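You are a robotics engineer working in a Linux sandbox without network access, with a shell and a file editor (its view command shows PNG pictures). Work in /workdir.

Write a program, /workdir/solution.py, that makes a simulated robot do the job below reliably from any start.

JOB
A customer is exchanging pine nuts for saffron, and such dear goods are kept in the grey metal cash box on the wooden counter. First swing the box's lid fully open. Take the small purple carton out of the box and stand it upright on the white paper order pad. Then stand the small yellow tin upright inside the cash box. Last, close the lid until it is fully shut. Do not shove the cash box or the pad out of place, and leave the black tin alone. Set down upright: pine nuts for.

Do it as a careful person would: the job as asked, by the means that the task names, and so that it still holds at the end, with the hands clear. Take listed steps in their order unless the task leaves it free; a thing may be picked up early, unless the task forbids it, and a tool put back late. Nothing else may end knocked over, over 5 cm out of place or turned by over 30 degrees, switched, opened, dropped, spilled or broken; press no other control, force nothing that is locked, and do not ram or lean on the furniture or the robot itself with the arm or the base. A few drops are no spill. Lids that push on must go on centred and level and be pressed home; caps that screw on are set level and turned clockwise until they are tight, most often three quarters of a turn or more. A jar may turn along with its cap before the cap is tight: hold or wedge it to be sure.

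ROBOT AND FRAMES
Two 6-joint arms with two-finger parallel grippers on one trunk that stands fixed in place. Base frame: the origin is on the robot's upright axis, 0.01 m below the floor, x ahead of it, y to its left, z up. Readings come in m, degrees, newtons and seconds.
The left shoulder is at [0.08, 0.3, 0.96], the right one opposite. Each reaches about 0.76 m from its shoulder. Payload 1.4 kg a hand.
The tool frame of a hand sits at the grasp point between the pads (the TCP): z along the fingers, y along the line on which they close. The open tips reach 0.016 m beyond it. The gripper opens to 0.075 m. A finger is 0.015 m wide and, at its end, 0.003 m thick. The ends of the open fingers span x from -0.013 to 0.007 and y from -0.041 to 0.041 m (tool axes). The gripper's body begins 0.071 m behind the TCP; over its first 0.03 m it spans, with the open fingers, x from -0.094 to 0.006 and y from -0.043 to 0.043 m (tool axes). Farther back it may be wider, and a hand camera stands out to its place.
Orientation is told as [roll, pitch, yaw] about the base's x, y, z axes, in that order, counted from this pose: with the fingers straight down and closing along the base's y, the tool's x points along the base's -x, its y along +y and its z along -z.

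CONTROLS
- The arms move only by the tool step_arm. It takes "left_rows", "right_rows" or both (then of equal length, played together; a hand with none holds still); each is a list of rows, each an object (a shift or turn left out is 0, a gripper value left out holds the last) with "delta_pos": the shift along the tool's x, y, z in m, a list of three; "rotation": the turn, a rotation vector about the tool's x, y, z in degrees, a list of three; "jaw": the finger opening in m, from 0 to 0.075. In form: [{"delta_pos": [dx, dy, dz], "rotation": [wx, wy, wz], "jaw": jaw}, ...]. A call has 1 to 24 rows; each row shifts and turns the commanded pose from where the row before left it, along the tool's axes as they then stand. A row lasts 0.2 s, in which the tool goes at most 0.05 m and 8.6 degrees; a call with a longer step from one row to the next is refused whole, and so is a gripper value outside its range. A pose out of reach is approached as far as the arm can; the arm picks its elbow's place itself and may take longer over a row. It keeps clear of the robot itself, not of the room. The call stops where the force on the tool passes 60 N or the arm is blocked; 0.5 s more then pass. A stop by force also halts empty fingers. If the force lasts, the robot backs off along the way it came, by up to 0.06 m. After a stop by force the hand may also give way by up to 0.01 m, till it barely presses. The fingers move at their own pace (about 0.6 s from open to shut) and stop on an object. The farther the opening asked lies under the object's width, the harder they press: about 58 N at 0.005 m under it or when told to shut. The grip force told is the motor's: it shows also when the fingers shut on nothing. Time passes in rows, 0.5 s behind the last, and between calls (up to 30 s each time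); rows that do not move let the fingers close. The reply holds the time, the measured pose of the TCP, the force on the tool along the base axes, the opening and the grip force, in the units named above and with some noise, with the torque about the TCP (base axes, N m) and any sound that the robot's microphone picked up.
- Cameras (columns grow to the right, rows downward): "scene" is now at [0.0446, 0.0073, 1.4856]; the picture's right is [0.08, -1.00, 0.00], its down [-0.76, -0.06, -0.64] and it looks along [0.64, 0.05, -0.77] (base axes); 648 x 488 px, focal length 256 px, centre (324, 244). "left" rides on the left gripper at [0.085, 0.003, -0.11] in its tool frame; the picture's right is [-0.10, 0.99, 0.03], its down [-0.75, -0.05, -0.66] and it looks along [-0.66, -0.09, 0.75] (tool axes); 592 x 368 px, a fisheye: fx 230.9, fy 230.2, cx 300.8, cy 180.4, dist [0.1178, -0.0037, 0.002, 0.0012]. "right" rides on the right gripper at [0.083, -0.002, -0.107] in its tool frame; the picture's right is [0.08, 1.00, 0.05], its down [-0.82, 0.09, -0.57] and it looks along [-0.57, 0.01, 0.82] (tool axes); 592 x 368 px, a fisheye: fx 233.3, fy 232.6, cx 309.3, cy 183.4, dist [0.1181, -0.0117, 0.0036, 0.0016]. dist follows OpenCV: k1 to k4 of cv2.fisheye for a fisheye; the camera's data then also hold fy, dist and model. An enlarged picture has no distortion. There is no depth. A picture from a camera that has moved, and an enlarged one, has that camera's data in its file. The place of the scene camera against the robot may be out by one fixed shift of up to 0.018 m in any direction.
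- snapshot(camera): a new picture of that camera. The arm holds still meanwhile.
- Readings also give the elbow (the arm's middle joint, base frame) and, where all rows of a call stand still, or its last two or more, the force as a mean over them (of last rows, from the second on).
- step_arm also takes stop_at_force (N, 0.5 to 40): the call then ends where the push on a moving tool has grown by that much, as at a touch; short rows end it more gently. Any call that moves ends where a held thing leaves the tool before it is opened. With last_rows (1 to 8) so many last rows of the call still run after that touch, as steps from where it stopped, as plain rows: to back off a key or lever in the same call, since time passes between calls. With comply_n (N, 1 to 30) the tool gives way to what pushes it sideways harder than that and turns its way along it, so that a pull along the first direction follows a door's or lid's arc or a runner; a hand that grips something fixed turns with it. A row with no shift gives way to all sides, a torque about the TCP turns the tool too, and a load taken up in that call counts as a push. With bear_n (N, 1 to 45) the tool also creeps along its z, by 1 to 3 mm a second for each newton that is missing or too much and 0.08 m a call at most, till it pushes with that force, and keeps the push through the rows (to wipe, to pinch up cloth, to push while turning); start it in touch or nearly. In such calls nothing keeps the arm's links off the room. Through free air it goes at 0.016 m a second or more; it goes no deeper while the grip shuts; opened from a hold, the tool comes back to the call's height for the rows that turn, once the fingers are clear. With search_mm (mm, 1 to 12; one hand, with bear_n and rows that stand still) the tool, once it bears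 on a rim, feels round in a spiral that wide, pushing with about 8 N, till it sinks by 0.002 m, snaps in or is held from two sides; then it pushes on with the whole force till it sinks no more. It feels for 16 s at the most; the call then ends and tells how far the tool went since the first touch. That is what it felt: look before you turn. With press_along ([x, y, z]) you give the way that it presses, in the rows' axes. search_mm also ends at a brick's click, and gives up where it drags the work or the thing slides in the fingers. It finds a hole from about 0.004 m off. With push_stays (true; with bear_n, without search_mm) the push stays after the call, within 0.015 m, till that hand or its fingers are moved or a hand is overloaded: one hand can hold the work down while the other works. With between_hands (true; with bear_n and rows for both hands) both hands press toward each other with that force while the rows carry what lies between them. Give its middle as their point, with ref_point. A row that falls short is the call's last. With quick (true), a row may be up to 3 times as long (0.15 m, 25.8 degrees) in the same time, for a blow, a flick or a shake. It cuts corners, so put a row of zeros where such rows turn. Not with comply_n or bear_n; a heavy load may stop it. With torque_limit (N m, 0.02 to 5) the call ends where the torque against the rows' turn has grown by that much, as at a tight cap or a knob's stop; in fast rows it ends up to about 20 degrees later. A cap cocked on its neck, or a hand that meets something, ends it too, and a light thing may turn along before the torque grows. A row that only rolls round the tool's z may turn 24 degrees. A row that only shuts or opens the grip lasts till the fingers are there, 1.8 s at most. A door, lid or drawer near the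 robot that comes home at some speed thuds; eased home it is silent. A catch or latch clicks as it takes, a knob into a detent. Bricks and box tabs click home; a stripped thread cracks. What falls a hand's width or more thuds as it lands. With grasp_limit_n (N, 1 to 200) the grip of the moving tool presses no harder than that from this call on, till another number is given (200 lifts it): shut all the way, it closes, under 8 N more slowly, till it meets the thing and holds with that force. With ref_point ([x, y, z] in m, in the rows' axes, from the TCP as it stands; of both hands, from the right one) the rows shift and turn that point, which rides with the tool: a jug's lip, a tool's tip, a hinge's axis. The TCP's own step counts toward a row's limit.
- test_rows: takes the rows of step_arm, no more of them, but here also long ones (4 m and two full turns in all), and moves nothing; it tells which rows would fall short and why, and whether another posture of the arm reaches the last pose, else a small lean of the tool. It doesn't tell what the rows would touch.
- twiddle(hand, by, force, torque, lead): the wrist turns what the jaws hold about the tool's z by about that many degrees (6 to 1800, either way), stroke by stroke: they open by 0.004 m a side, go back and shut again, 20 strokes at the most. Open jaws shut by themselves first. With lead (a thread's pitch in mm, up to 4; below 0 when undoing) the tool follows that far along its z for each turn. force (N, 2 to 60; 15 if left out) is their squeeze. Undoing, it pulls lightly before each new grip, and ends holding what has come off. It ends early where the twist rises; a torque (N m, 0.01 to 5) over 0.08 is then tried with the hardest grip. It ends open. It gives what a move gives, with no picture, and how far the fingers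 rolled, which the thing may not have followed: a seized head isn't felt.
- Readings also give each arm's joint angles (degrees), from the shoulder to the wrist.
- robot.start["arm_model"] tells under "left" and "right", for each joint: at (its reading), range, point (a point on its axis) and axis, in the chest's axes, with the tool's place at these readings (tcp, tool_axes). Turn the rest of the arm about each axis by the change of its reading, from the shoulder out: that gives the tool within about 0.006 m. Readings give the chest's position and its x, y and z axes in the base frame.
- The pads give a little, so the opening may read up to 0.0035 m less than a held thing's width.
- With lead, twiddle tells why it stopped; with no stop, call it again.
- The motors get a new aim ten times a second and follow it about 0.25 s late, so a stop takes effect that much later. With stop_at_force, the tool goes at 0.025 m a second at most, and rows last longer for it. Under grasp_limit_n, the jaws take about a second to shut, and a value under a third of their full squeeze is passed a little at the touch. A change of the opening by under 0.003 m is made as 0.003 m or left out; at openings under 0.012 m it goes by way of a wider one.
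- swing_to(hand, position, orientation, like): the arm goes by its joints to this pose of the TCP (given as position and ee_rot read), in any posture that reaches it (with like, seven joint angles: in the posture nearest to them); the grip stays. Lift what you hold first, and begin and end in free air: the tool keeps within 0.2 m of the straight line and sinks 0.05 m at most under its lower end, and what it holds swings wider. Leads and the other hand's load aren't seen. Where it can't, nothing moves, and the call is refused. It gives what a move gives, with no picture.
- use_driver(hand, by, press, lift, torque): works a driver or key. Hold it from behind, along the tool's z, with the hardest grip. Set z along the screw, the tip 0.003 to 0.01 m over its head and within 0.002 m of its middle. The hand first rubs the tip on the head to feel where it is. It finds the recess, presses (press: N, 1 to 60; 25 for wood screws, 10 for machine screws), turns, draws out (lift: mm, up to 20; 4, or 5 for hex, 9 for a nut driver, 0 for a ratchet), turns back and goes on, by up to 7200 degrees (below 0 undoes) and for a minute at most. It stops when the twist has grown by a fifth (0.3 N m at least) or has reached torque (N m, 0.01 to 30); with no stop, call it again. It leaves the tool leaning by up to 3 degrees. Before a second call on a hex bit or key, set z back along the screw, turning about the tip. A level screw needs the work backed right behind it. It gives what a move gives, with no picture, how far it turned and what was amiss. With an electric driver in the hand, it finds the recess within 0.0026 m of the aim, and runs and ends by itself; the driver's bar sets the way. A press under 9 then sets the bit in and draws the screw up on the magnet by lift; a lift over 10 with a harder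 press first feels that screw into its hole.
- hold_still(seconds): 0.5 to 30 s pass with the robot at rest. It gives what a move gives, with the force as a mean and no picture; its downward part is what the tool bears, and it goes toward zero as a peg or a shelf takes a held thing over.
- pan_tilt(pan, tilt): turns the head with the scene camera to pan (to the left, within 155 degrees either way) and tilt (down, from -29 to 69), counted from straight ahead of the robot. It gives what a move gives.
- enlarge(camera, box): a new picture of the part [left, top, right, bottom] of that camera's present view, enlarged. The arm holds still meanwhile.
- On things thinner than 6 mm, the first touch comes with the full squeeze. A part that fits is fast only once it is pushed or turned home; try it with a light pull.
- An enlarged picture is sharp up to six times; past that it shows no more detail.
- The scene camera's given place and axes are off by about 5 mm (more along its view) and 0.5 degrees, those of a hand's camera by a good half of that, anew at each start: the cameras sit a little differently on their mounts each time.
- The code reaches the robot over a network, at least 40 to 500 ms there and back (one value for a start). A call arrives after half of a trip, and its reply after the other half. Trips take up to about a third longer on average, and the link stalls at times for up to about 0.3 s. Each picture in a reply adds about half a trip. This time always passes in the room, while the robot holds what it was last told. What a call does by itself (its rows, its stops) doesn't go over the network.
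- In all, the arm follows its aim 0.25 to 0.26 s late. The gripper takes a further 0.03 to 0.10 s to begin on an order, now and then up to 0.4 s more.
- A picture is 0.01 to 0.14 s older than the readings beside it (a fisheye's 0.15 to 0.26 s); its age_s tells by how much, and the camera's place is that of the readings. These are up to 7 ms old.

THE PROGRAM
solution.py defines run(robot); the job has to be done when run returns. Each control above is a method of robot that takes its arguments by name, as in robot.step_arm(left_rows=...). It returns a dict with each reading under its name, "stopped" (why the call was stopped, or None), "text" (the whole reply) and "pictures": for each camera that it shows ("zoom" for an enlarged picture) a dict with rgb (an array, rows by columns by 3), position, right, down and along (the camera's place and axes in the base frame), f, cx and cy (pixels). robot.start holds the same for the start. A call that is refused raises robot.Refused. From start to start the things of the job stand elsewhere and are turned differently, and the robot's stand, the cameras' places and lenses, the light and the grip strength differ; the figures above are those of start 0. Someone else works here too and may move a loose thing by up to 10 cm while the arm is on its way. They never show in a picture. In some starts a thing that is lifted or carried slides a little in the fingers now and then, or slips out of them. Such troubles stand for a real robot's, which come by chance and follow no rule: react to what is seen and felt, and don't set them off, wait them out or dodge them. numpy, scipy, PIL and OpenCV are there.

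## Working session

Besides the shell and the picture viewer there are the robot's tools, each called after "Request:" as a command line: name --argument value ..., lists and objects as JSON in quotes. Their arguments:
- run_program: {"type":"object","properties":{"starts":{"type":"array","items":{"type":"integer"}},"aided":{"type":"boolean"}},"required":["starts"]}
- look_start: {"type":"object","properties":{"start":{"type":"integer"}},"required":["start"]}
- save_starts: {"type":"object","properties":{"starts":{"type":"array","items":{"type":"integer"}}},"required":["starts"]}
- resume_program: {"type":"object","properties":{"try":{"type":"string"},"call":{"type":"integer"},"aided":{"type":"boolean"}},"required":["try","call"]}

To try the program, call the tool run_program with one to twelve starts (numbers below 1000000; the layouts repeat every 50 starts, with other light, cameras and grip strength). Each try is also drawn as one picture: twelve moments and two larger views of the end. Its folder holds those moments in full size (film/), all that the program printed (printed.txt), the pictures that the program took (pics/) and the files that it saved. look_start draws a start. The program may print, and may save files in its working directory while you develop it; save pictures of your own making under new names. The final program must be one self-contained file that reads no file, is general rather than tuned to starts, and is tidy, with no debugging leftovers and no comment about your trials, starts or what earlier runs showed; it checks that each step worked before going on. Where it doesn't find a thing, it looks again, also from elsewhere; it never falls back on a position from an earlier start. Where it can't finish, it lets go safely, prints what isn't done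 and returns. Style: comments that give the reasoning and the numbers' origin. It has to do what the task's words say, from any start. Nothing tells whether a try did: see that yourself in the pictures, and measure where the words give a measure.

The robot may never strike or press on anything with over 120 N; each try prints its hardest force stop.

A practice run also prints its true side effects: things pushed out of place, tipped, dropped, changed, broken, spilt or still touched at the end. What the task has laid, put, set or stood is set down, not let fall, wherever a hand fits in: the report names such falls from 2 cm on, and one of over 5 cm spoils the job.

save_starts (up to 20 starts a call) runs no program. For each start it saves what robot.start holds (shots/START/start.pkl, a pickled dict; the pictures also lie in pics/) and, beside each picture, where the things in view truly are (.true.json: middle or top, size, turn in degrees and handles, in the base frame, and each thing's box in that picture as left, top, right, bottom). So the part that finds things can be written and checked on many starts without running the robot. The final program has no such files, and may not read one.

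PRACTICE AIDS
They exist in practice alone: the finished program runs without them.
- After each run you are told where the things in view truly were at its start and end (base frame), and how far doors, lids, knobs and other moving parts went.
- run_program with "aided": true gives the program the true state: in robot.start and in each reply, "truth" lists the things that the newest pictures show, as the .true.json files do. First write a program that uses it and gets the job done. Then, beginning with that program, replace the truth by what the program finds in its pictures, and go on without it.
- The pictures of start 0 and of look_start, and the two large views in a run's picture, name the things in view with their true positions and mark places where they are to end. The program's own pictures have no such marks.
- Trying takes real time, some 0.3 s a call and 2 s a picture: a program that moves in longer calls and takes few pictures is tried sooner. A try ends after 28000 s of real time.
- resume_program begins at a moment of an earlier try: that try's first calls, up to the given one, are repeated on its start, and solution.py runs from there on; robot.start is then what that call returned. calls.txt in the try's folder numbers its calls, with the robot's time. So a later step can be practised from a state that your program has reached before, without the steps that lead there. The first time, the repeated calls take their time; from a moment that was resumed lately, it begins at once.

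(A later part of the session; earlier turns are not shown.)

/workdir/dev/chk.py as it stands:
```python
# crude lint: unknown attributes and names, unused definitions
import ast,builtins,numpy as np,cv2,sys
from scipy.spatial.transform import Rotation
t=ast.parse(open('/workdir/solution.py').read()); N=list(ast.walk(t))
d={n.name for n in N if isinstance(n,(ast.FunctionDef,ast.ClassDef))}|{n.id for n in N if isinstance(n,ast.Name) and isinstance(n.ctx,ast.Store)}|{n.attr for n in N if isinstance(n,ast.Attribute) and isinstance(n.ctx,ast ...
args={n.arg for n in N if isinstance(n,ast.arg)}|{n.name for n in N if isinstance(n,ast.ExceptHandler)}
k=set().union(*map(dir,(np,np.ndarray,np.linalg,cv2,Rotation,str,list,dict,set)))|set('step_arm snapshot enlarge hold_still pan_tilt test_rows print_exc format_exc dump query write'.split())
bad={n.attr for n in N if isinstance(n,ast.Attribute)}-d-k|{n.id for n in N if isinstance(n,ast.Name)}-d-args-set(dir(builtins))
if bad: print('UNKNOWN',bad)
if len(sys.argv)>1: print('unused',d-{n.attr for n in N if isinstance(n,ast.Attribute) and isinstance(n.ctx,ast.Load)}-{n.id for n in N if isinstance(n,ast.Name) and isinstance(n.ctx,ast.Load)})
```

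```bash
cd /workdir && wc -l src/*.py dev/*.py | tail -60 && cat dev/build.sh && cat src/a_base.py src/c_arm.py
```

```text
     6 dev/m2.py
     6 dev/m3.py
     4 dev/mk.py
    16 dev/mont.py
    24 dev/p1.py
    29 dev/p2.py
    11 dev/p3.py
    19 dev/p4.py
    18 dev/p5.py
    16 dev/p6.py
    19 dev/p7.py
    29 dev/p8.py
    20 dev/p9.py
    21 dev/see.py
    23 dev/t1.py
    12 dev/t10.py
    41 dev/t11.py
     9 dev/t12.py
    15 dev/t13.py
    19 dev/t14.py
    15 dev/t15.py
    13 dev/t16.py
    24 dev/t17.py
    14 dev/t18.py
    11 dev/t19.py
    11 dev/t2.py
    13 dev/t20.py
    13 dev/t21.py
     9 dev/t22.py
    13 dev/t23.py
    10 dev/t24.py
    23 dev/t25.py
    12 dev/t26.py
    11 dev/t27.py
    15 dev/t28.py
     8 dev/t29.py
    10 dev/t3.py
    17 dev/t30.py
    22 dev/t4.py
    13 dev/t5.py
    26 dev/t6.py
    38 dev/t7.py
    11 dev/t8.py
    30 dev/t9.py
    17 dev/tab.py
    10 dev/v.py
     7 dev/w.py
    15 dev/x_arc.py
    18 dev/x_corner.py
    25 dev/x_flick.py
    61 dev/x_fric.py
    66 dev/x_hold.py
    19 dev/x_lib.py
    18 dev/x_lock.py
     2 dev/x_look.py
    15 dev/x_nail.py
    22 dev/x_probe.py
    33 dev/x_stiff.py
    39 dev/x_var.py
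  2549 total
cd /workdir; cat src/[a-z]_*.py $1 dev/dbg.py > solution.py; python dev/chk.py
from collections import namedtuple
from itertools import product

import cv2
import numpy as np
from scipy.ndimage import gaussian_filter1d, map_coordinates
from scipy.optimize import least_squares
from scipy.spatial.transform import Rotation

UP = np.array([0.0, 0.0, 1.0])
COUNTER = 0.90              # a shop counter's usual height; each hand corrects it by sight and touch


class Failure(Exception):
    """A step that cannot be finished."""


# ---------------------------------------------------------------- geometry

def unit(vector):
    vector = np.asarray(vector, float)
    return vector / np.linalg.norm(vector)


def rotvec(matrix):
    return Rotation.from_matrix(matrix).as_rotvec(degrees=True)


def from_rotvec(degrees):
    return cv2.Rodrigues(np.radians(degrees))[0]


def turn(axis, degrees):
    return from_rotvec(unit(axis) * degrees)


def level(heading):
    """The level unit vector with this heading (degrees left of straight ahead)."""
    return np.array([np.cos(np.radians(heading)), np.sin(np.radians(heading)), 0])


def heading_of(vector):
    return np.degrees(np.arctan2(vector[1], vector[0]))


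def wrap(degrees, period=360):
    return (degrees + period / 2) % period - period / 2


def ramp(values, zero, one):
    return np.clip((values - zero) / (one - zero), 0, 1)


def grid(xs, ys, zs):
    return np.array(list(product(xs, ys, zs)), float)


# ---------------------------------------------------------------- arms

OPEN = 0.075                # widest opening of the jaws
TIP = 0.016                 # the fingertips lie this far beyond the TCP
HAND_DOWN = np.diag([-1.0, 1.0, -1.0])


def hand_axes(heading, tilt, roll=0):
    """Tool axes with the fingers raised by tilt from straight down toward heading.

    With no roll the jaws close level and the camera hangs under the hand; with
    a roll of 90 degrees either way one finger lies above the other.
    """
    return turn(UP, heading) @ turn([0, 1, 0], -tilt) @ HAND_DOWN @ turn(UP, roll)


def hand_gap(points, position, axes, opening):
    """How far a hand stays from the points; the parts behind the fingers count 1 cm larger than they are."""
    local = (points - position) @ axes
    x, y, back = local[:, 0], abs(local[:, 1]), -local[:, 2]
    half_width = np.interp(back, (-TIP, 0.02, 0.07, 0.11, 0.14), (0.003, 0.011, 0.035, 0.035, 0.02)) + opening / 2
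    bulge = np.interp(back, (-TIP, 0.02, 0.06), (0.013, 0.035, 0.104))
    body = np.max([-TIP - back, back - 0.28, y - half_width, x - 0.007, -x - bulge], axis=0)
    camera = np.linalg.norm([x - np.clip(x, 0, 0.085), y, back - 0.115], axis=0) - 0.03
    return min(body.min(), camera.min())


class Arm:
    """One arm: its kinematics, the pose it was told (aim) and the pose it reads."""

    # Lengths and joint ranges as robot.start["arm_model"] gives them. The elbow
    # is straight at 13.75 degrees and is kept 5 degrees short of that.
    SHOULDER, UPPER, FORE, WRIST, KINK = 0.02, 0.264, 0.2522, 0.074, 13.75
    TOOL = np.array([0.044, 0.0, 0.1663])
    LOWEST = np.array([-100, -60, 19, -88, -88, -118])
    HIGHEST = np.array([100, 100, 175, 88, 88, 118])
    # N m per radian: the motors' torque against the joints' lag behind the aim.
    STIFFNESS = np.array([80, 80, 80, 10, 10, 10])

    def __init__(self, robot, side):
        self.robot, self.side = robot, side
        self.outward = 1 if side == "left" else -1
        self.base = np.array([0.06, 0.3 * self.outward, 0.96])
        self.home = np.array([*(self.base + [0.22, 0.13 * self.outward, 0.16]), 30 * self.outward, 30])
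        self.heard = ""
        # Where this arm finds things, less where the head camera sees them.
        self.offset = self.doubted_offset = np.zeros(3)
        self.read(robot.start)
        self.aim, self.aim_axes = self.position, self.axes

    def read(self, reply):
        self.position = np.array(reply[f"{self.side}_position"])
        self.axes = Rotation.from_euler("xyz", reply[f"{self.side}_ee_rot"], degrees=True).as_matrix() @ HAND_DOWN
        self.width = reply[f"{self.side}_width"]
        self.heard += "".join(line for line in reply["text"].splitlines() if line.startswith("heard"))

    def joints(self, position, axes):
        """The joint angles for a pose of the TCP; the elbow loses a degree for each mm out of reach."""
        wrist = position - axes @ self.TOOL - self.base
        out, across = level(heading_of(wrist)), level(heading_of(wrist) + 90)
        thumb, fingers = axes[:, 0], axes[:, 2]
        link = unit(fingers - (fingers @ across) * across)
        square = np.cross(across, link)
        far, high = (wrist - self.WRIST * link) @ out - self.SHOULDER, wrist[2] - self.WRIST * link[2]
        stretch = (far ** 2 + high ** 2 - self.UPPER ** 2 - self.FORE ** 2) / (2 * self.UPPER * self.FORE)
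        bend = np.arccos(max(stretch, -1)) if stretch < 1 else 2.25 * (1 - stretch)
        shoulder = heading_of((high, far)) - heading_of((self.UPPER + self.FORE * np.cos(bend),
                                                         self.FORE * np.sin(bend)))
        elbow = np.degrees(bend) + self.KINK
        return np.array([heading_of(wrist), shoulder, elbow,
                         heading_of((link[2], link @ out)) % 360 - shoulder - elbow,
                         np.degrees(np.arcsin(fingers @ across)),
                         heading_of((square @ thumb, np.cross(square, thumb) @ fingers))])

    def pose(self, joints):
        """The pose of the TCP at these joint angles."""
        out, across = level(joints[0]), level(joints[0] + 90)
        upper, fore, link = (turn(across, angle) @ UP for angle in np.cumsum(joints[1:4]) - [0, self.KINK, 0])
        square = np.cross(across, link)
        fingers = turn(square, -joints[4]) @ link
        thumb = turn(fingers, joints[5]) @ square
        axes = np.column_stack([thumb, np.cross(fingers, thumb), fingers])
        wrist = self.base + self.SHOULDER * out + self.UPPER * upper + self.FORE * fore + self.WRIST * link
        return wrist + axes @ self.TOOL, axes

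    def bearing_of(self, point):
        return heading_of(point - self.base)

    def slack(self, poses):
        """How many degrees the joints stay from their limits in all of the poses."""
        joints = np.array([self.joints(*pose) for pose in poses])
        return np.minimum(joints - self.LOWEST, self.HIGHEST - joints).min()

    def pushing(self, position, axes, force):
        """The aim at which the soft joints exert a force while the hand stays in this pose."""
        joints = self.joints(position, axes)
        levers = np.array([self.pose(joints + step)[0] - self.pose(joints)[0] for step in 0.01 * np.eye(6)])
        return self.pose(joints + np.degrees(levers @ force / np.radians(0.01) / self.STIFFNESS))

    def follow(self, poses, step=0.03, jaw=None, **options):
        """Lead the aim through the poses, step metres a row. False if the robot stopped the move."""
        poses = [(self.reachable(position, axes, 0), axes) for position, axes in poses]
        if self.slack(poses) < -1.5:
            say("range", np.array([self.joints(*pose) for pose in poses]))
            raise Failure(f"the {self.side} arm cannot reach that far")
        rows, longest_turn = [], 25.5 if options.get("quick") else 8
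        for position, axes in poses:
            start, start_axes = self.aim, self.aim_axes
            whole_turn = rotvec(start_axes.T @ axes)
            count = int(max(np.linalg.norm(position - start) / step, np.linalg.norm(whole_turn) / longest_turn)) + 1
            for done in range(count):
                now = start_axes @ from_rotvec(whole_turn * done / count)
                rows.append({"delta_pos": ((position - start) @ now / count).tolist(),
                             "rotation": (whole_turn / count).tolist(),
                             **({} if jaw is None else {"jaw": float(jaw)})})
            self.aim, self.aim_axes = position, axes
        for first in range(0, len(rows), 24):
            reply = self.robot.step_arm(**{f"{self.side}_rows": rows[first:first + 24]}, **options)
            self.read(reply)
            if reply["stopped"]:
                self.aim, self.aim_axes = self.position, self.axes
                return False
        return True

    def move(self, position, axes=None, **options):
        return self.follow([(position, self.aim_axes if axes is None else axes)], **options)

    def shift(self, by, **options):
        return self.move(self.aim + by, **options)

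    def set_jaws(self, opening, **options):
        return self.move(self.aim, jaw=opening, **options)

    def settle(self, position, tolerance, along):
        """Work off the joints' friction until the hand reads the position along some directions."""
        for _ in range(10):
            miss = along.T @ along @ (position - self.position)
            distance = np.linalg.norm(miss)
            if distance < tolerance or (self.aim - self.position) @ miss > 0.016 * distance:
                break
            self.shift(unit(miss) * np.clip(distance, 1.8 * tolerance, 0.006))

    def reachable(self, position, axes, spare=2):
        """The position, drawn toward the shoulder until the elbow has some degrees to spare."""
        while self.joints(position, axes)[2] < self.LOWEST[2] + spare:
            position = position - 0.001 * level(self.bearing_of(position))
        return position

    def lower(self, target, steer=0.0):
        """Creep down to the target's height; False if the hand is held up before.

        The force reading drowns in the joints' friction, but the position is
        steady to 0.1 mm: at a touch the hand stays behind its aim, and 8 mm of
        that press with 1 to 2 N.
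        """
        top, lags = self.position[2], [self.position[2] - self.aim[2]]
        while self.position[2] > target[2] + 0.002:
            step = np.clip(steer * (target - self.position), -0.004, 0.004) * [1, 1, 0] - 0.004 * UP
            stuck = self.position[2] > top - 0.003 and self.aim[2] > top - 0.008
            moved = self.move(self.reachable(self.aim + step, self.aim_axes))
            # At first the joints stick, until the aim leads by some mm.
            lags = [*([] if stuck else lags), self.position[2] - self.aim[2]]
            if not moved or lags[-1] - min(lags[-6:]) > 0.012:
                say("held up", np.array(lags) * 1000)
                return False
        say("lowered", np.array(lags) * 1000)
        return True

    def travel(self, position, axes, **options):
        """Go to a pose through free air, by the joints, never lower than the lower end."""
        start, end = self.joints(self.aim, self.aim_axes), self.joints(position, axes)
        floor = min(self.aim[2], position[2])
        poses = [self.pose(joints) for joints in np.linspace(start, end, int(abs(end - start).max() / 6) + 2)[1:]]
        done = self.follow([(np.maximum(point, [-9, -9, floor]), turned) for point, turned in poses], **options)
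        # Friction accounts for 1 cm at most. Beyond that the robot has cut the move short and
        # taken the pose it reached as its aim.
        if np.linalg.norm(self.aim - self.position) > 0.02:
            self.aim, self.aim_axes = self.position, self.axes
            return False
        return done

    def park(self):
        """Rise clear of the counter and swing out of the head camera's sight."""
        position = self.home[:3]
        if self.aim[2] < position[2] - 0.06:
            heading = heading_of(self.aim - self.base)
            risen = self.aim - 0.02 * level(heading) + (position[2] - 0.04 - self.aim[2]) * UP
            # High up the wrist cannot keep the fingers pointing down.
            self.move(risen, self.aim_axes if self.slack([(risen, self.aim_axes)]) > 0 else hand_axes(heading, 30))
        self.travel(position, hand_axes(*self.home[3:]), step=0.045)

    def look(self):
        # A hand camera's picture is up to 0.26 s older than its pose: let the arm come to rest.
        self.read(self.robot.hold_still(seconds=0.5))
        return View(self.robot.snapshot(camera=self.side)["pictures"][self.side])
```

```bash
cd /workdir && cat src/e_lid.py src/g_job.py
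```

```text
# ---------------------------------------------------------------- the lid

class Lid:
    """One hand's work on the lid, with one finger above the other and the camera toward the other arm.

    The lid's catch holds more than the box weighs, and the shut box offers
    nothing to hold it down by. So the lower finger flicks the lip upward: the
    box's inertia opens the catch, and the lid comes to lie on the finger.
    """

    RIM = 0.170             # from the hinge to the lid's front wall
    DEPTH = 0.029           # from the lid's rim to the inside of its top
    # From gentle to the longest quick row: the stroke up and ahead (m), the wrist's turn and the lid's angle after it.
    FLICKS = ((0.10, 0.005, 10, 25), (0.125, 0.005, 10, 30), (0.137, 0.012, 11, 31), (0.148, 0.02, 12, 32))

    def __init__(self, arms, head, box):
        self.arms, self.head = arms, head
        # The box as the head sees it, and as the working arm's own readings place it.
        self.seen = self.box = box
        self.ahead = level(box.heading)
        self.arm, self.skew = arms[0], 0
        self.nudge, self.flip = 0.0, 1

    def directions(self, angle):
        """Along the lid away from the hinge, and the way in which it opens."""
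        swing = turn(level(self.box.heading + 90), angle)
        return swing @ -self.ahead, swing @ UP

    def rim(self, angle, inward=0.0):
        return self.box.at(Box.HINGE) + (self.RIM * self.box.scale - inward) * self.directions(angle)[0]

    def hand(self, point, tilt=80, deep=0.0, opening=OPEN):
        """The pose that has the lower fingertip so deep beyond the point."""
        outward = self.arm.outward * self.flip
        axes = hand_axes(self.box.heading + self.skew, tilt, -90 * outward)
        return point - axes @ [0, outward * opening / 2, TIP - deep], axes

    def stretched(self, point, tilt, *fingers):
        """The same with the wrist lowered as far as the reach demands."""
        while tilt < 103 and self.arm.joints(*self.hand(point, tilt, *fingers))[2] < Arm.LOWEST[2] + 6:
            tilt += 1
        position, axes = self.hand(point, tilt, *fingers)
        return self.arm.reachable(position, axes, 3), axes

    def before(self, height, gap=0.0):
        """In front of the shut box; heights count from the lid's rim."""
        return self.hand(self.rim(0) - gap * self.ahead + height * UP)

    def bearing(self, angle, pose, inward=0.0):
        """The aim that bears the lid's weight, 2.3 N at the rim and none at 75 degrees, where it balances."""
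        outward, opening = self.directions(angle)
        return self.arm.pushing(*pose, 2.3 * np.cos(np.radians(angle + 15)) * opening - inward * outward)

    def lifting(self, angle, forward=0.0):
        """The lip lies on the fingertip. From 35 degrees on, a growing push slides the finger in under the rim."""
        point = self.rim(angle) + 0.008 * UP + forward * self.ahead
        return self.bearing(angle, self.stretched(point, np.interp(angle, (40, 70), (80, 65))),
                            np.interp(angle, (35, 70), (0.7, 4)))

    def hooking(self, angle, deep, pull=0.0, below=0.0, opening=OPEN):
        """The lower finger lies so deep under the lid's front wall, flat from 80 degrees on, and pulls it outward."""
        tilt = np.interp(angle, (0, 30, 62, 80, Box.STOP), (53, 82, 100, 100, 80))
        return self.bearing(angle, self.stretched(self.rim(angle, 0.003 + below), tilt, deep, opening), -pull)

    def has_room(self, tin):
        """Choose the arm and the way it comes to the lock; False if the tin stands in that way."""
        def room():
            return min(hand_gap(tin.points(), *self.before(-0.035, gap), OPEN) for gap in (0, 0.025, 0.05)) > 0.02

        def ease(choice):
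            self.arm, self.skew = choice
            slack = self.arm.slack([self.before(-0.04, 0.06), self.before(0.07, 0.06), self.lifting(40),
                                    self.hooking(62, 0.02, 3), self.hooking(3, -0.04)])
            bend = abs(self.arm.joints(*self.before(0))[4])
            position, axes = self.stretched(self.rim(Box.STOP), 80, 0.02)
            short = max((self.hand(self.rim(Box.STOP), 103, 0.02)[0] - position) @ self.ahead, 0)
            return (4 * min(slack, 8) - 0.5 * max(bend, 25) - abs(self.skew) - 30 * axes[2, 2] - 2000 * short
                    + 12 * room())

        self.arm, self.skew = max(product(self.arms, (-15, -8, 0, 8, 15)), key=ease)
        say("lid plan", self.arm.side, self.skew, room())
        return room()

    def sight_lock(self, reach):
        """How far to the side and upward of its place the hand's camera sees the lock, or None."""
        view, lock = self.arm.look(), self.box.lock()
        score, seen = lock.best_shift(view, Lock.colour(view), np.array([level(lock.heading + 90), UP]), reach)
        note("lock", view, seen, score)
        say("lock shift", (seen.foot - lock.foot) * 1000, score)
        return seen.foot - lock.foot if score > Lock.least_score else None

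    def aim_at_lock(self, reach):
        shift = self.sight_lock(reach)
        if shift is not None:
            self.box = self.box.moved(shift)

    def touch_wall(self, gap):
        """Creep up to the box. It slides at less force than the arm feels, but the head sees it move by 0.6 mm."""
        arm, wall = self.arm, self.before(-0.022)[0]
        arm.move(*self.before(-0.022, gap))
        edge = self.head.rear_edge(self.seen)
        for _ in range(round((gap + 0.05) / 0.004)):
            arm.shift(0.004 * self.ahead)
            nudge = np.correlate(self.head.rear_edge(self.seen), edge, "full").argmax() - len(edge) + 1
            if nudge >= 3:
                say("touched", nudge * 0.2, (arm.position - wall) * 1000)
                self.box = self.box.moved((arm.position - wall) @ self.ahead * self.ahead)
                self.nudge += 0.0002 * nudge
                return
        raise Failure("the finger does not meet the cash box")

    def get_under_lip(self):
        """Put the fingertip against the wall, as low as the hand's body clears the counter."""
        arm = self.arm
        arm.travel(*self.before(0.07, 0.05), jaw=OPEN)
        arm.move(*self.before(-0.005, 0.05))
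        self.aim_at_lock(0.05)
        for gap in (0.04, 0.015, 0.015):
            self.touch_wall(gap)
            touch, lead = arm.position, (arm.aim - arm.position) @ self.ahead
            arm.move(*self.before(-0.03, 0.025), step=0.01)
            # With the distance known the sighting gives the true height: was it the wall, not the lip?
            self.aim_at_lock(0.024)
            say("touch height", (touch - self.before(0)[0])[2])
            if -0.036 < (touch - self.before(0)[0])[2] < -0.006:
                break
        start = self.before(-0.035)[0]
        arm.move(start - 0.02 * self.ahead, step=0.01)
        arm.settle(start, 0.002, UP[None])
        say("before ready", lead * 1000)
        arm.shift((0.019 + lead) * self.ahead, step=0.005)
        say("ready", (arm.position - start) * 1000)

    def flick(self, rise, advance, pitch, angle):
        """False if the catch held, so that the whole box rose and had to be set down again."""
        arm = self.arm
        top = arm.aim + rise * UP + advance * self.ahead, turn(level(self.box.heading + 90), pitch) @ arm.aim_axes
        # The lip draws back as it rises, and the lagging hand has to be sent well after it.
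        arm.follow([top, self.lifting(angle, 0.012)], step=0.15, quick=True)
        say("FLICK", rise, pitch, (arm.position - arm.aim) * 1000)
        for forward in (0.008, -0.002):
            arm.move(*self.lifting(angle, forward))
            shift = self.sight_lock(0.05)
            if shift is not None and shift[2] < 0.045:
                return True
        arm.follow([self.lifting(lower) for lower in np.linspace(angle, 0, 8)], step=0.008)
        arm.move(*self.before(-0.015, 0.003), step=0.008)
        return False

    def swing_up(self, start):
        """Lead the lid right to its stop; falling there, it could throw the box over.

        The finger's friction brakes it. A pinch this deep would jam and lever the box about.
        """
        arm, deep = self.arm, self.DEPTH * self.box.scale
        arm.follow([self.lifting(angle, 0.004) for angle in np.linspace(start + 4, 66, 8)], step=0.01)
        say("under", (arm.position - arm.aim) * 1000)
        arm.move(*self.hooking(60, deep, below=0.015), step=0.01)
        say("inside", (arm.position - arm.aim) * 1000)
        for angles in ((62, 65), (71, 74), (78, 82), (86, 89), (92, 95), (98, 101), (104,)):
            arm.follow([self.hooking(angle, deep, 2.5) for angle in angles], step=0.005)
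            say("arc", angles[-1], (arm.position - arm.aim) * 1000)
        arm.move(*self.hooking(Box.STOP - 2, deep, below=0.025), step=0.005)
        say("let go")

    def withdraw(self):
        arm = self.arm
        backs = [(arm.aim - back * arm.aim_axes[:, 2], arm.aim_axes) for back in (0.015, 0.03, 0.045, 0.06)]
        arm.follow([(arm.aim, arm.aim_axes), *(pose for pose in backs if arm.slack([pose]) > 0)], step=0.015)
        arm.park()

    def open(self, strength):
        """One try; True if the head then sees the lid standing open."""
        lock = self.head.lock_of(self.seen)
        self.get_under_lip()
        self.arm.heard = ""
        if self.flick(*self.FLICKS[strength]) and "click" not in self.arm.heard:
            self.swing_up(self.FLICKS[strength][-1])
        self.withdraw()
        pushed = self.head.lock_of(self.seen) - lock
        say("pushed", pushed * 1000)
        self.seen = self.seen.moved(pushed)
        self.box = self.box.moved(pushed - self.nudge * self.ahead)
        return self.head.sees_lid_up(self.seen)

    def pinch(self, deep):
        """Take the open lid by its front wall; the lower finger goes first, so that it lies flat."""
        arm = self.arm
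        arm.travel(*self.hooking(Box.STOP, -0.05, below=0.025), jaw=OPEN)
        arm.move(*self.hooking(Box.STOP, deep, below=0.025), step=0.008)
        for opening in (OPEN, 0.055, 0.035, 0.02):
            arm.move(*self.hooking(Box.STOP, deep, 1, opening=opening), jaw=opening, step=0.008, grasp_limit_n=20)
        arm.set_jaws(0)
        say("pinched", arm.width, (arm.position - arm.aim) * 1000)

    def let_down(self, deep):
        """Draw the lid past its balance, let it ride down on the lower finger and slip that out."""
        arm = self.arm
        for angles in ((103, 101), (98, 95), (91, 87), range(82, 59, -5)):
            arm.follow([self.hooking(angle, deep, 0.5, opening=0.012) for angle in angles], step=0.004, jaw=0)
            say("pull", angles[-1], arm.width, (arm.position - arm.aim) * 1000)
        for opening in (0.035, 0.055, OPEN):
            arm.move(*self.hooking(58, deep, opening=opening), jaw=opening, step=0.008)
        arm.follow([self.hooking(angle, 0.017) for angle in range(54, 3, -5)], step=0.01)
        say("low")
        arm.move(*self.hooking(2, -0.04), step=0.004)
        say("out", arm.heard)
        arm.park()

    def press(self):
        """Push on the lid's front until the aim lies 4 cm under it, which takes 5 to 10 N."""
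        arm = self.arm
        spot = self.box.at((-0.06, 0, Box.size[2]))
        axes = hand_axes(arm.bearing_of(spot), 50)
        arm.travel(arm.reachable(spot + 0.06 * UP, axes), axes, jaw=0.03)
        arm.follow([(arm.reachable(spot + height * UP, axes), axes) for height in (0.02, -0.04)], step=0.01)
        say("pressed")
        arm.move(arm.reachable(spot + 0.07 * UP, axes))
        arm.park()

    def close(self):
        arm, across = self.arm, level(self.box.heading + 90)
        # Where the fingers would have to point upward to reach the lip, take the rim nearer to the arm.
        for _ in range(2):
            if self.hooking(Box.STOP, 0.024)[1][2, 2] > 0.09:
                self.box = self.box.moved(0.045 * np.sign((arm.base - self.box.foot) @ across) * across)
                say("aside")
        for deep in (0.024, 0.032, 0.04, 0.05):
            arm.heard = ""
            self.pinch(deep)
            self.let_down(deep)
            if not self.head.sees_lid_up(self.seen):
                if "click" not in arm.heard:
                    self.press()
                return
        raise Failure("the lid does not come down")


# ---------------------------------------------------------------- the job

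class Job:
    def __init__(self, robot):
        self.head, self.left, self.right = Head(robot), Arm(robot, "left"), Arm(robot, "right")
        self.arms = self.left, self.right
        self.lid = self.pad = None
        self.lid_is_up = False

    def find(self, kind):
        """Look for a thing with the head, then with the head turned, then with each hand."""
        for direction in ((), (12, 56), (-28, 44)):
            self.head.look(*direction)
            if thing := self.head.find(kind):
                return thing
        for arm in self.arms:
            arm.travel(arm.base + [0.3, -0.05 * arm.outward, 0.2], hand_axes(-35 * arm.outward, 35))
            thing = search(arm.look(), kind)
            arm.park()
            if thing:
                return thing
        raise Failure(f"the {kind.name} is nowhere to be seen")

    def bring(self, kind, goals, arrived):
        """Carry a thing, in several legs if need be, until the head camera sees that it has arrived."""
        box = self.lid.seen
        for _ in range(10):
            thing = self.find(kind)
            if arrived(thing):
                return
            other = self.head.find(Tin if kind is Carton else Carton)
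            solids = [box.opened() if self.lid_is_up else box.points(), *([other.points()] if other else [])]
            room = Room(self.head.view, box, solids, [self.pad.points(), thing.points()])
            stops = [*room.free_spots, *(box.at(grid((-0.01, -0.03), (-0.04, -0.065), [0.004])) if kind is Carton else [])]
            cost, take, put = room.plan(self.arms, thing, goals(room, thing), stops)
            say("plan", room.info, cost, take and (take.arm.side, float(take.width)), take and take.stance * [100, 100, 100, 1, 1], put and put.stance * [100, 100, 100, 1, 1])
            if cost > 150:
                raise Failure(f"no hand can bring the {kind.name} to its place")
            Errand(room, thing, take, put).do()
        raise Failure(f"the {kind.name} does not get to its place")

    def open_lid(self):
        self.right.park()
        self.left.park()
        self.pad = self.find(Pad)
        place, strength, weakest = self.find(Box).foot, 1, 0

        def aside(room, tin):
            box = self.lid.seen
            spots = [spot for spot in room.free_spots if (spot - box.foot) @ level(box.heading - 90) > 0.14]
            return sorted(spots, key=lambda spot: np.linalg.norm(spot - tin.foot))[:5]

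        for _ in range(7):
            self.lid = Lid(self.arms, self.head, self.find(Box))
            if np.linalg.norm(self.lid.seen.foot - place) > 0.035:
                raise Failure("another try would shove the cash box out of place")
            self.bring(Tin, aside, self.lid.has_room)
            self.lid_is_up = self.lid.open(strength)
            if self.lid_is_up:
                # The touch has shown how far the head misjudges distances; that holds for both arms.
                for arm in self.arms:
                    arm.offset = (self.lid.box.foot - self.lid.seen.foot) @ self.lid.ahead * self.lid.ahead
                return
            # A click means that the lid came up but jumped off the finger.
            if "click" not in self.lid.arm.heard:
                weakest = min(strength + 1, len(Lid.FLICKS) - 1)
            strength = max(strength - 1, weakest)
        raise Failure("the lid does not come up")

    def take_carton_out(self):
        pad = self.pad
        nearer = -level(self.right.bearing_of(pad.foot))
        self.bring(Carton, lambda *_: [pad.foot + pad.height * UP + by * nearer for by in (0, 0.012, 0.024)],
                   lambda carton: pad.covers(carton.foot, 0.015))

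    def put_tin_in(self):
        box = self.lid.seen
        self.bring(Tin, lambda *_: box.at(grid((-0.005, -0.025), (0, -0.03, -0.06), [0.004])),
                   lambda tin: box.covers(tin.foot, 0.015))

    def close_lid(self):
        self.lid.close()


def run(robot):
    job = Job(robot)
    steps = [("open the lid", job.open_lid), ("stand the carton on the pad", job.take_carton_out),
             ("stand the tin in the box", job.put_tin_in), ("shut the lid", job.close_lid)]
    for number, (_, step) in enumerate(steps):
        step()
```

```bash
cd /workdir && cat src/b_see.py src/d_head.py
```

```text
# ---------------------------------------------------------------- pictures

def densest(samples, start, width):
    """The densest spot of a cloud of samples near start (mean shift)."""
    spot = np.array(start, float)
    for factor in (3, 2, 2, 1, 1, 1, 1):
        weight = np.exp(-0.5 * (((samples - spot) / (factor * width)) ** 2).sum(1)) + 1e-30
        spot = weight @ samples / weight.sum()
    return spot


class View:
    """A picture with its camera and with colours that the light does not change.

    red = ln(R/G) and yellow = ln(G/B) are counted from the picture's commonest
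    tint, which is the grey of wall, box and robot. On that scale the wood lies
    near (0.24, 0.30), the tin's label near (0.16, 0.6) and the carton near
    (0.43, -0.4).
    """

    def __init__(self, picture, whole=None):
        self.picture = picture
        self.eye = np.array(picture["position"], float)
        self.axes = np.column_stack([picture[name] for name in ("right", "down", "along")])
        # The offset of 6 grey levels keeps the grain of dark parts from looking coloured.
        log = np.log(cv2.GaussianBlur(picture["rgb"].astype(np.float32), (0, 0), 0.7) + 6)
        tint = log[..., :2] - log[..., 1:]
        self.grey = whole.grey if whole else densest(tint[::3, ::3][log[::3, ::3, 1] > 3], (0, 0), 0.04)
        self.red, self.yellow = np.moveaxis(tint - self.grey, 2, 0)
        self.wood = ramp(np.minimum(self.red / 0.24, self.yellow / 0.30), 0.15, 0.75)
        wooden = self.wood >= 0.8 * self.wood.max()
        self.wood_tint = whole.wood_tint if whole else densest(tint[wooden][::9] - self.grey, (0.24, 0.30), 0.04)
        self.light = log.mean(2) - np.percentile(log.mean(2)[wooden], 60)

    def pixels(self, points):
        camera = self.picture
        x, y, z = np.moveaxis((points - self.eye) @ self.axes, -1, 0)
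        if camera.get("model") == "fisheye":
            radius = np.hypot(x, y) + 1e-12
            angle = np.arctan2(radius, z)
            scale = angle * np.polyval([*camera["dist"][::-1], 1], angle ** 2) / radius
        else:
            scale = 1 / np.maximum(z, 1e-3)
        return camera["cx"] + camera["f"] * x * scale, camera["cy"] + camera.get("fy", camera["f"]) * y * scale

    def sample(self, image, points, outside=0.0):
        columns, rows = self.pixels(points)
        return map_coordinates(image, [rows, columns], order=1, cval=outside)


class Screen:
    """The plane through a point that faces an eye; outlines are compared on it, in metres."""

    def __init__(self, eye, point):
        self.eye, self.point = eye, point
        self.distance = np.linalg.norm(point - eye)
        self.normal = unit(point - eye)
        across = unit(np.cross(self.normal, UP))
        self.axes = np.array([across, np.cross(across, self.normal)])

    def flat(self, points):
        rays = points - self.eye
        return rays @ self.axes.T * (self.distance / (rays @ self.normal))[..., None]

    def solid(self, flat):
        return self.point + flat @ self.axes

    def hull(self, points):
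        flat = self.flat(points)
        return flat[cv2.convexHull(flat.astype(np.float32), returnPoints=False)[:, 0]]


def along_outline(polygon, count):
    """Evenly spaced points on a counter-clockwise polygon, and the outward normals there."""
    sides = np.roll(polygon, -1, 0) - polygon
    lengths = np.linalg.norm(sides, axis=1) + 1e-12
    ends = np.cumsum(lengths)
    at = (np.arange(count) + 0.5) / count * ends[-1]
    side = np.searchsorted(ends, at)
    forward = sides[side] / lengths[side, None]
    points = polygon[side] + forward * (at - ends[side] + lengths[side])[:, None]
    return points, forward[:, ::-1] * [1, -1]


def beyond_outline(polygon, points):
    """Signed distance of points from a counter-clockwise polygon (outside is positive)."""
    sides = np.roll(polygon, -1, 0) - polygon
    offsets = points[:, None] - polygon
    share = np.clip((offsets * sides).sum(2) / ((sides ** 2).sum(1) + 1e-18), 0, 1)
    gaps = np.linalg.norm(offsets - share[..., None] * sides, axis=2)
    outward = np.sign(offsets[..., 0] * sides[:, 1] - offsets[..., 1] * sides[:, 0])
    return (gaps * outward)[np.arange(len(points)), gaps.argmin(1)]


def rounded_rectangle(half_x, half_y, radius, height):
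    angles = np.radians([corner + step for corner in (0, 90, 180, 270) for step in (1, 30, 60, 89)])
    cos, sin = np.cos(angles), np.sin(angles)
    return np.column_stack([np.sign(cos) * (half_x - radius) + radius * cos,
                            np.sign(sin) * (half_y - radius) + radius * sin,
                            np.full(len(angles), height)])


# ---------------------------------------------------------------- things

class Thing:
    """An upright thing: the middle of its foot, its heading and its size against the usual one.

    A kind of thing gives its shape and its colour. The usual sizes only start
    the fit; place, heading and size all come from the pictures.
    """

    headings = (0,)
    least_score = 0.4

    def __init__(self, foot, heading=0.0, scale=1.0):
        self.foot, self.heading, self.scale = np.array(foot, float), heading, scale

    def moved(self, shift):
        return type(self)(self.foot + shift, self.heading, self.scale)

    def at(self, local):
        """A point of the usual-size shape in the base frame."""
        return self.foot + self.scale * np.asarray(local) @ turn(UP, self.heading).T

    def covers(self, points, margin=0.0):
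        """Whether the points lie over the thing's footprint, by at least the margin."""
        local = (points - self.foot) @ turn(UP, self.heading)
        return bool((abs(local[..., :2]) < np.multiply(self.size[:2], self.scale / 2) - margin).all())

    @property
    def height(self):
        return self.size[2] * self.scale

    @property
    def middle(self):
        return self.foot + UP * self.height / 2

    def points(self):
        return self.at(grid(np.linspace(-0.5, 0.5, 3), np.linspace(-0.5, 0.5, 5), (0, 0.5, 1)) * self.size)

    def outline(self, screen):
        return screen.hull(self.points())

    def doubt(self, view):
        """What speaks against a match, beyond its colour."""
        return 0.0

    def best_shift(self, view, image, directions, reach):
        """Slide the outline along two directions to where it is fullest of the thing's colour."""
        screen = Screen(view.eye, self.middle)
        rim, normals = along_outline(self.outline(screen), 36)
        step = min(self.size[:2]) / 12
        centre = rim.mean(0)
        inside, outside = np.vstack([rim - step * normals, (rim[::2] + centre) / 2]), rim + 1.5 * step * normals
        # The upper part counts more, since the box's wall may hide the lower one.
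        weights = 1 + (inside[:, 1] - centre[1]) / np.ptp(rim[:, 1])
        steps = np.arange(-(reach // step), reach // step + 1) * step
        shifts = np.stack(np.meshgrid(steps, steps), -1).reshape(-1, 2) @ directions
        scores = (view.sample(image, screen.solid(inside) + shifts[:, None]) @ weights / weights.sum()
                  - view.sample(image, screen.solid(outside) + shifts[:, None]).mean(1))
        return scores.max(), self.moved(shifts[scores.argmax()])

    def edges(self, view, image, reach):
        """Points in space on the rays where the thing's colour ends, near its outline."""
        screen = Screen(view.eye, self.middle)
        rim, normals = along_outline(self.outline(screen), 120)
        offsets = np.linspace(-1.5, 1.5, 61) * reach
        lines = rim[:, None] + offsets[:, None] * normals[:, None]
        profiles = view.sample(image, screen.solid(lines), outside=np.nan)
        seen = ~np.isnan(profiles).any(1)
        profiles = gaussian_filter1d(np.nan_to_num(profiles), 0.7, axis=0, mode="wrap")
        fall = -gaussian_filter1d(profiles, 2.5, axis=1, order=1, mode="nearest")
        best = (fall * np.exp(-0.5 * (offsets / (1.5 * reach)) ** 2)).argmax(1)
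        before = np.arange(len(offsets)) < best[:, None]
        drop = (profiles * before).max(1) - np.where(before, 1, profiles).min(1)
        return screen.solid(lines[np.arange(len(rim)), best][seen & (drop > 0.45)])

    def fitted(self, view, image, freedom):
        """Fit the outline to the colour's edges.

        freedom is how far x, y, z, heading and scale may plausibly be off.
        Returns the fitted thing and the share of its outline that was seen.
        """
        start, freedom = np.array([*self.foot, self.heading, self.scale]), np.array(freedom)
        screen = Screen(view.eye, self.middle)
        noise = max(0.0006, 0.5 * screen.distance / view.picture["f"])

        def varied(change):
            values = start + change * freedom
            return type(self)(values[:3], *values[3:])

        def misfit(change):
            gaps = beyond_outline(varied(change).outline(screen), edges) / noise
            # Stray edges count little (Cauchy), and neighbouring points err together (0.3).
            return np.r_[0.3 * np.sign(gaps) * np.sqrt(np.log1p((gaps / slack) ** 2)) * slack, change]

        change = np.zeros(5)
        for part in (1, 0.7, 0.4, 0.3):
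            reach = max(part * min(self.size[:2]) / 6, 2.5 * noise)
            slack = max(1, reach / noise / 4)
            edges = screen.flat(varied(change).edges(view, image, reach))
            if len(edges) < 15:
                return self, 0.0
            change = least_squares(misfit, change, diff_step=1e-3, max_nfev=15).x
        gaps = beyond_outline(varied(change).outline(screen), edges)
        return varied(change), (abs(gaps) < 3 * noise).sum() / 120


class Box(Thing):
    """The shut cash box. Its own x runs from the lock to the hinge, its y to the left."""

    name = "cash box"
    size = (0.168, 0.250, 0.087)
    headings = range(-45, 46, 5)
    HINGE = np.array([0.0855, 0, 0.055])
    STOP = 105

    def lock(self):
        return Lock(self.at((-0.088, 0, 0.020)), self.heading, self.scale)

    def opened(self):
        """Points on the walls and on the lid at its stop."""
        walls = along_outline(rounded_rectangle(0.082, 0.123, 0.002, 0)[:, :2], 100)[0]
        lid = grid(np.linspace(-0.09, 0.08, 15), np.linspace(-0.127, 0.127, 21), (self.HINGE[2], self.size[2]))
        return self.at([*((x, y, z) for x, y in walls for z in (0, 0.03, self.HINGE[2])),
                        *(self.HINGE + (lid - self.HINGE) @ turn([0, 1, 0], self.STOP).T)])

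    def points(self):
        x, y, z = self.size
        return self.at(np.vstack([rounded_rectangle(x / 2, y / 2, 0.008, 0.012),
                                  rounded_rectangle(x / 2, y / 2, 0.008, z - 0.010),
                                  rounded_rectangle(x / 2 - 0.010, y / 2 - 0.010, 0.008, z)]))

    @staticmethod
    def colour(view):
        return (1 - view.wood) * ramp(view.light, -0.55, -0.25)


class Pad(Thing):
    name = "order pad"
    size = (0.090, 0.127, 0.008)
    headings = range(-90, 90, 10)

    @staticmethod
    def colour(view):
        """White paper, or the red strip that binds it."""
        return np.maximum(ramp(view.light, 0.15, 0.65) * (1 - view.wood), ramp(view.red - view.yellow, 0.2, 0.5))

    def doubt(self, view):
        """Unlike other white or red patches, the pad has wood all round it."""
        ring = along_outline(rounded_rectangle(0.06, 0.08, 0.01, 0)[:, :2], 40)[0]
        return 0.5 * (1 - view.sample(view.wood, self.at(np.pad(ring, ((0, 0), (0, 1))))).mean())


class Carton(Thing):
    name = "purple carton"
    size = (0.035, 0.066, 0.060)
    headings = range(-90, 90, 15)
    least_score = 0.25
    squeeze = 10

    def holds(self):
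        """The headings from which a hand can take it, each with the width between the jaws."""
        return [(self.heading + 90 * quarter, self.size[1 - quarter % 2] * self.scale) for quarter in range(4)]

    @staticmethod
    def colour(view):
        return ramp(np.minimum(view.red, -view.yellow), 0.05, 0.25) * ramp(view.red, 0.95, 0.75)


class Tin(Thing):
    name = "yellow tin"
    size = (0.046, 0.046, 0.0595)
    squeeze = 25

    def holds(self):
        return [(heading, self.size[0] * self.scale) for heading in range(-105, 106, 15)]

    @staticmethod
    def colour(view):
        """Yellower for its redness than the wood, whose own hue changes with the light."""
        hue = np.clip(view.wood_tint[1] / max(view.wood_tint[0], 0.1), 1.15, 1.8)
        return ramp(view.yellow - hue * np.maximum(view.red, 0.08), 0.06, 0.18)

    def outline(self, screen):
        """The near side of the label; the metal top and rims have no colour of their own."""
        radius, towards = self.size[0] * self.scale / 2, screen.eye - self.foot
        spread = np.arccos(min(radius / np.hypot(*towards[:2]), 0.9))
        angles = np.arctan2(towards[1], towards[0]) + np.linspace(-spread, spread, 15)
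        arc = self.foot + radius * np.column_stack([np.cos(angles), np.sin(angles), 0 * angles])
        return screen.flat(np.vstack([arc + 0.07 * self.height * UP, arc[::-1] + 0.93 * self.height * UP]))


class Lock(Thing):
    """The shiny disc in the middle of the box's front wall, just under the lid's lip. It mirrors the wood."""

    size = (0.020, 0.020, 0.020)

    @staticmethod
    def colour(view):
        return ramp(view.red + view.yellow, 0.12, 0.4)

    def points(self):
        radius = self.size[2] / 2
        return self.at(rounded_rectangle(radius, radius, radius, 0)[:, ::-1] + [0, 0, radius])


def search(view, kind):
    """The best match for a kind of thing on the part of the counter that the arms reach, or None."""
    image = kind.colour(view)
    spots = grid(np.arange(0.33, 0.8, 0.12), np.arange(-0.5, 0.35, 0.12), [COUNTER])
    matches = [kind(spot, heading).best_shift(view, image, np.eye(3)[:2], 0.06)
               for spot in spots for heading in kind.headings]
    score, thing = max(matches, key=lambda match: match[0] - match[1].doubt(view))
    return thing if score > kind.least_score else None


# ---------------------------------------------------------------- the head camera

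class Head:
    """The scene camera. It has no depth, so it places things as if the counter were COUNTER high."""

    def __init__(self, robot):
        self.robot = robot
        self.view = None

    def look(self, pan=-8, tilt=50):
        self.robot.pan_tilt(pan=pan, tilt=tilt)
        self.view = View(self.robot.snapshot(camera="scene")["pictures"]["scene"])

    def close_up(self, point, width):
        """An enlarged picture that is so many metres wide at the point."""
        view = self.view
        rows, columns = view.light.shape
        half = np.array([1, rows / columns]) * view.picture["f"] * width / 2 / np.linalg.norm(point - view.eye)
        middle = np.clip(view.pixels(point), half, [columns, rows] - half)
        box = [int(edge) for edge in (*(middle - half), *(middle + half))]
        return View(self.robot.enlarge(camera="scene", box=box)["pictures"]["zoom"], view)

    def find(self, kind):
        """The thing in the present view, or None."""
        thing = search(self.view, kind)
        if thing is None:
            return None
        near = self.close_up(thing.middle, max(kind.size) + 0.25)
        thing, share = thing.fitted(near, kind.colour(near), (0.02, 0.02, 1e-5, 10, 0.04))
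        note(kind.name, near, thing, share)
        return thing if share > 0.25 else None

    def rear_edge(self, box):
        """The change of colour across the shut box's rear edge, in steps of 0.2 mm, where no arm hides it."""
        strip = box.at(grid(np.arange(0.05, 0.13, 0.0002), np.linspace(-0.11, -0.04, 40), [Box.size[2]]))
        view = self.close_up(strip.mean(0), 0.3)
        return gaussian_filter1d(view.sample(Box.colour(view), strip).reshape(-1, 40).mean(1), 4, order=1)

    def sees_lid_up(self, box):
        """The lid rests only shut or at its stop, and there it hides the wood behind the box."""
        self.look()
        strip = box.at(grid(np.linspace(0.11, 0.14, 6), np.linspace(-0.1, -0.03, 12), [Box.size[2]]))
        say("wood behind", self.view.sample(self.view.wood, strip).mean())
        return self.view.sample(self.view.wood, strip).mean() < 0.4

    def lock_of(self, box):
        """Where the lock is; it shows whether the lid is up or down."""
        view = self.close_up(box.lock().middle, 0.3)
        return box.lock().best_shift(view, Lock.colour(view), np.eye(3)[:2], 0.04)[1].foot
```

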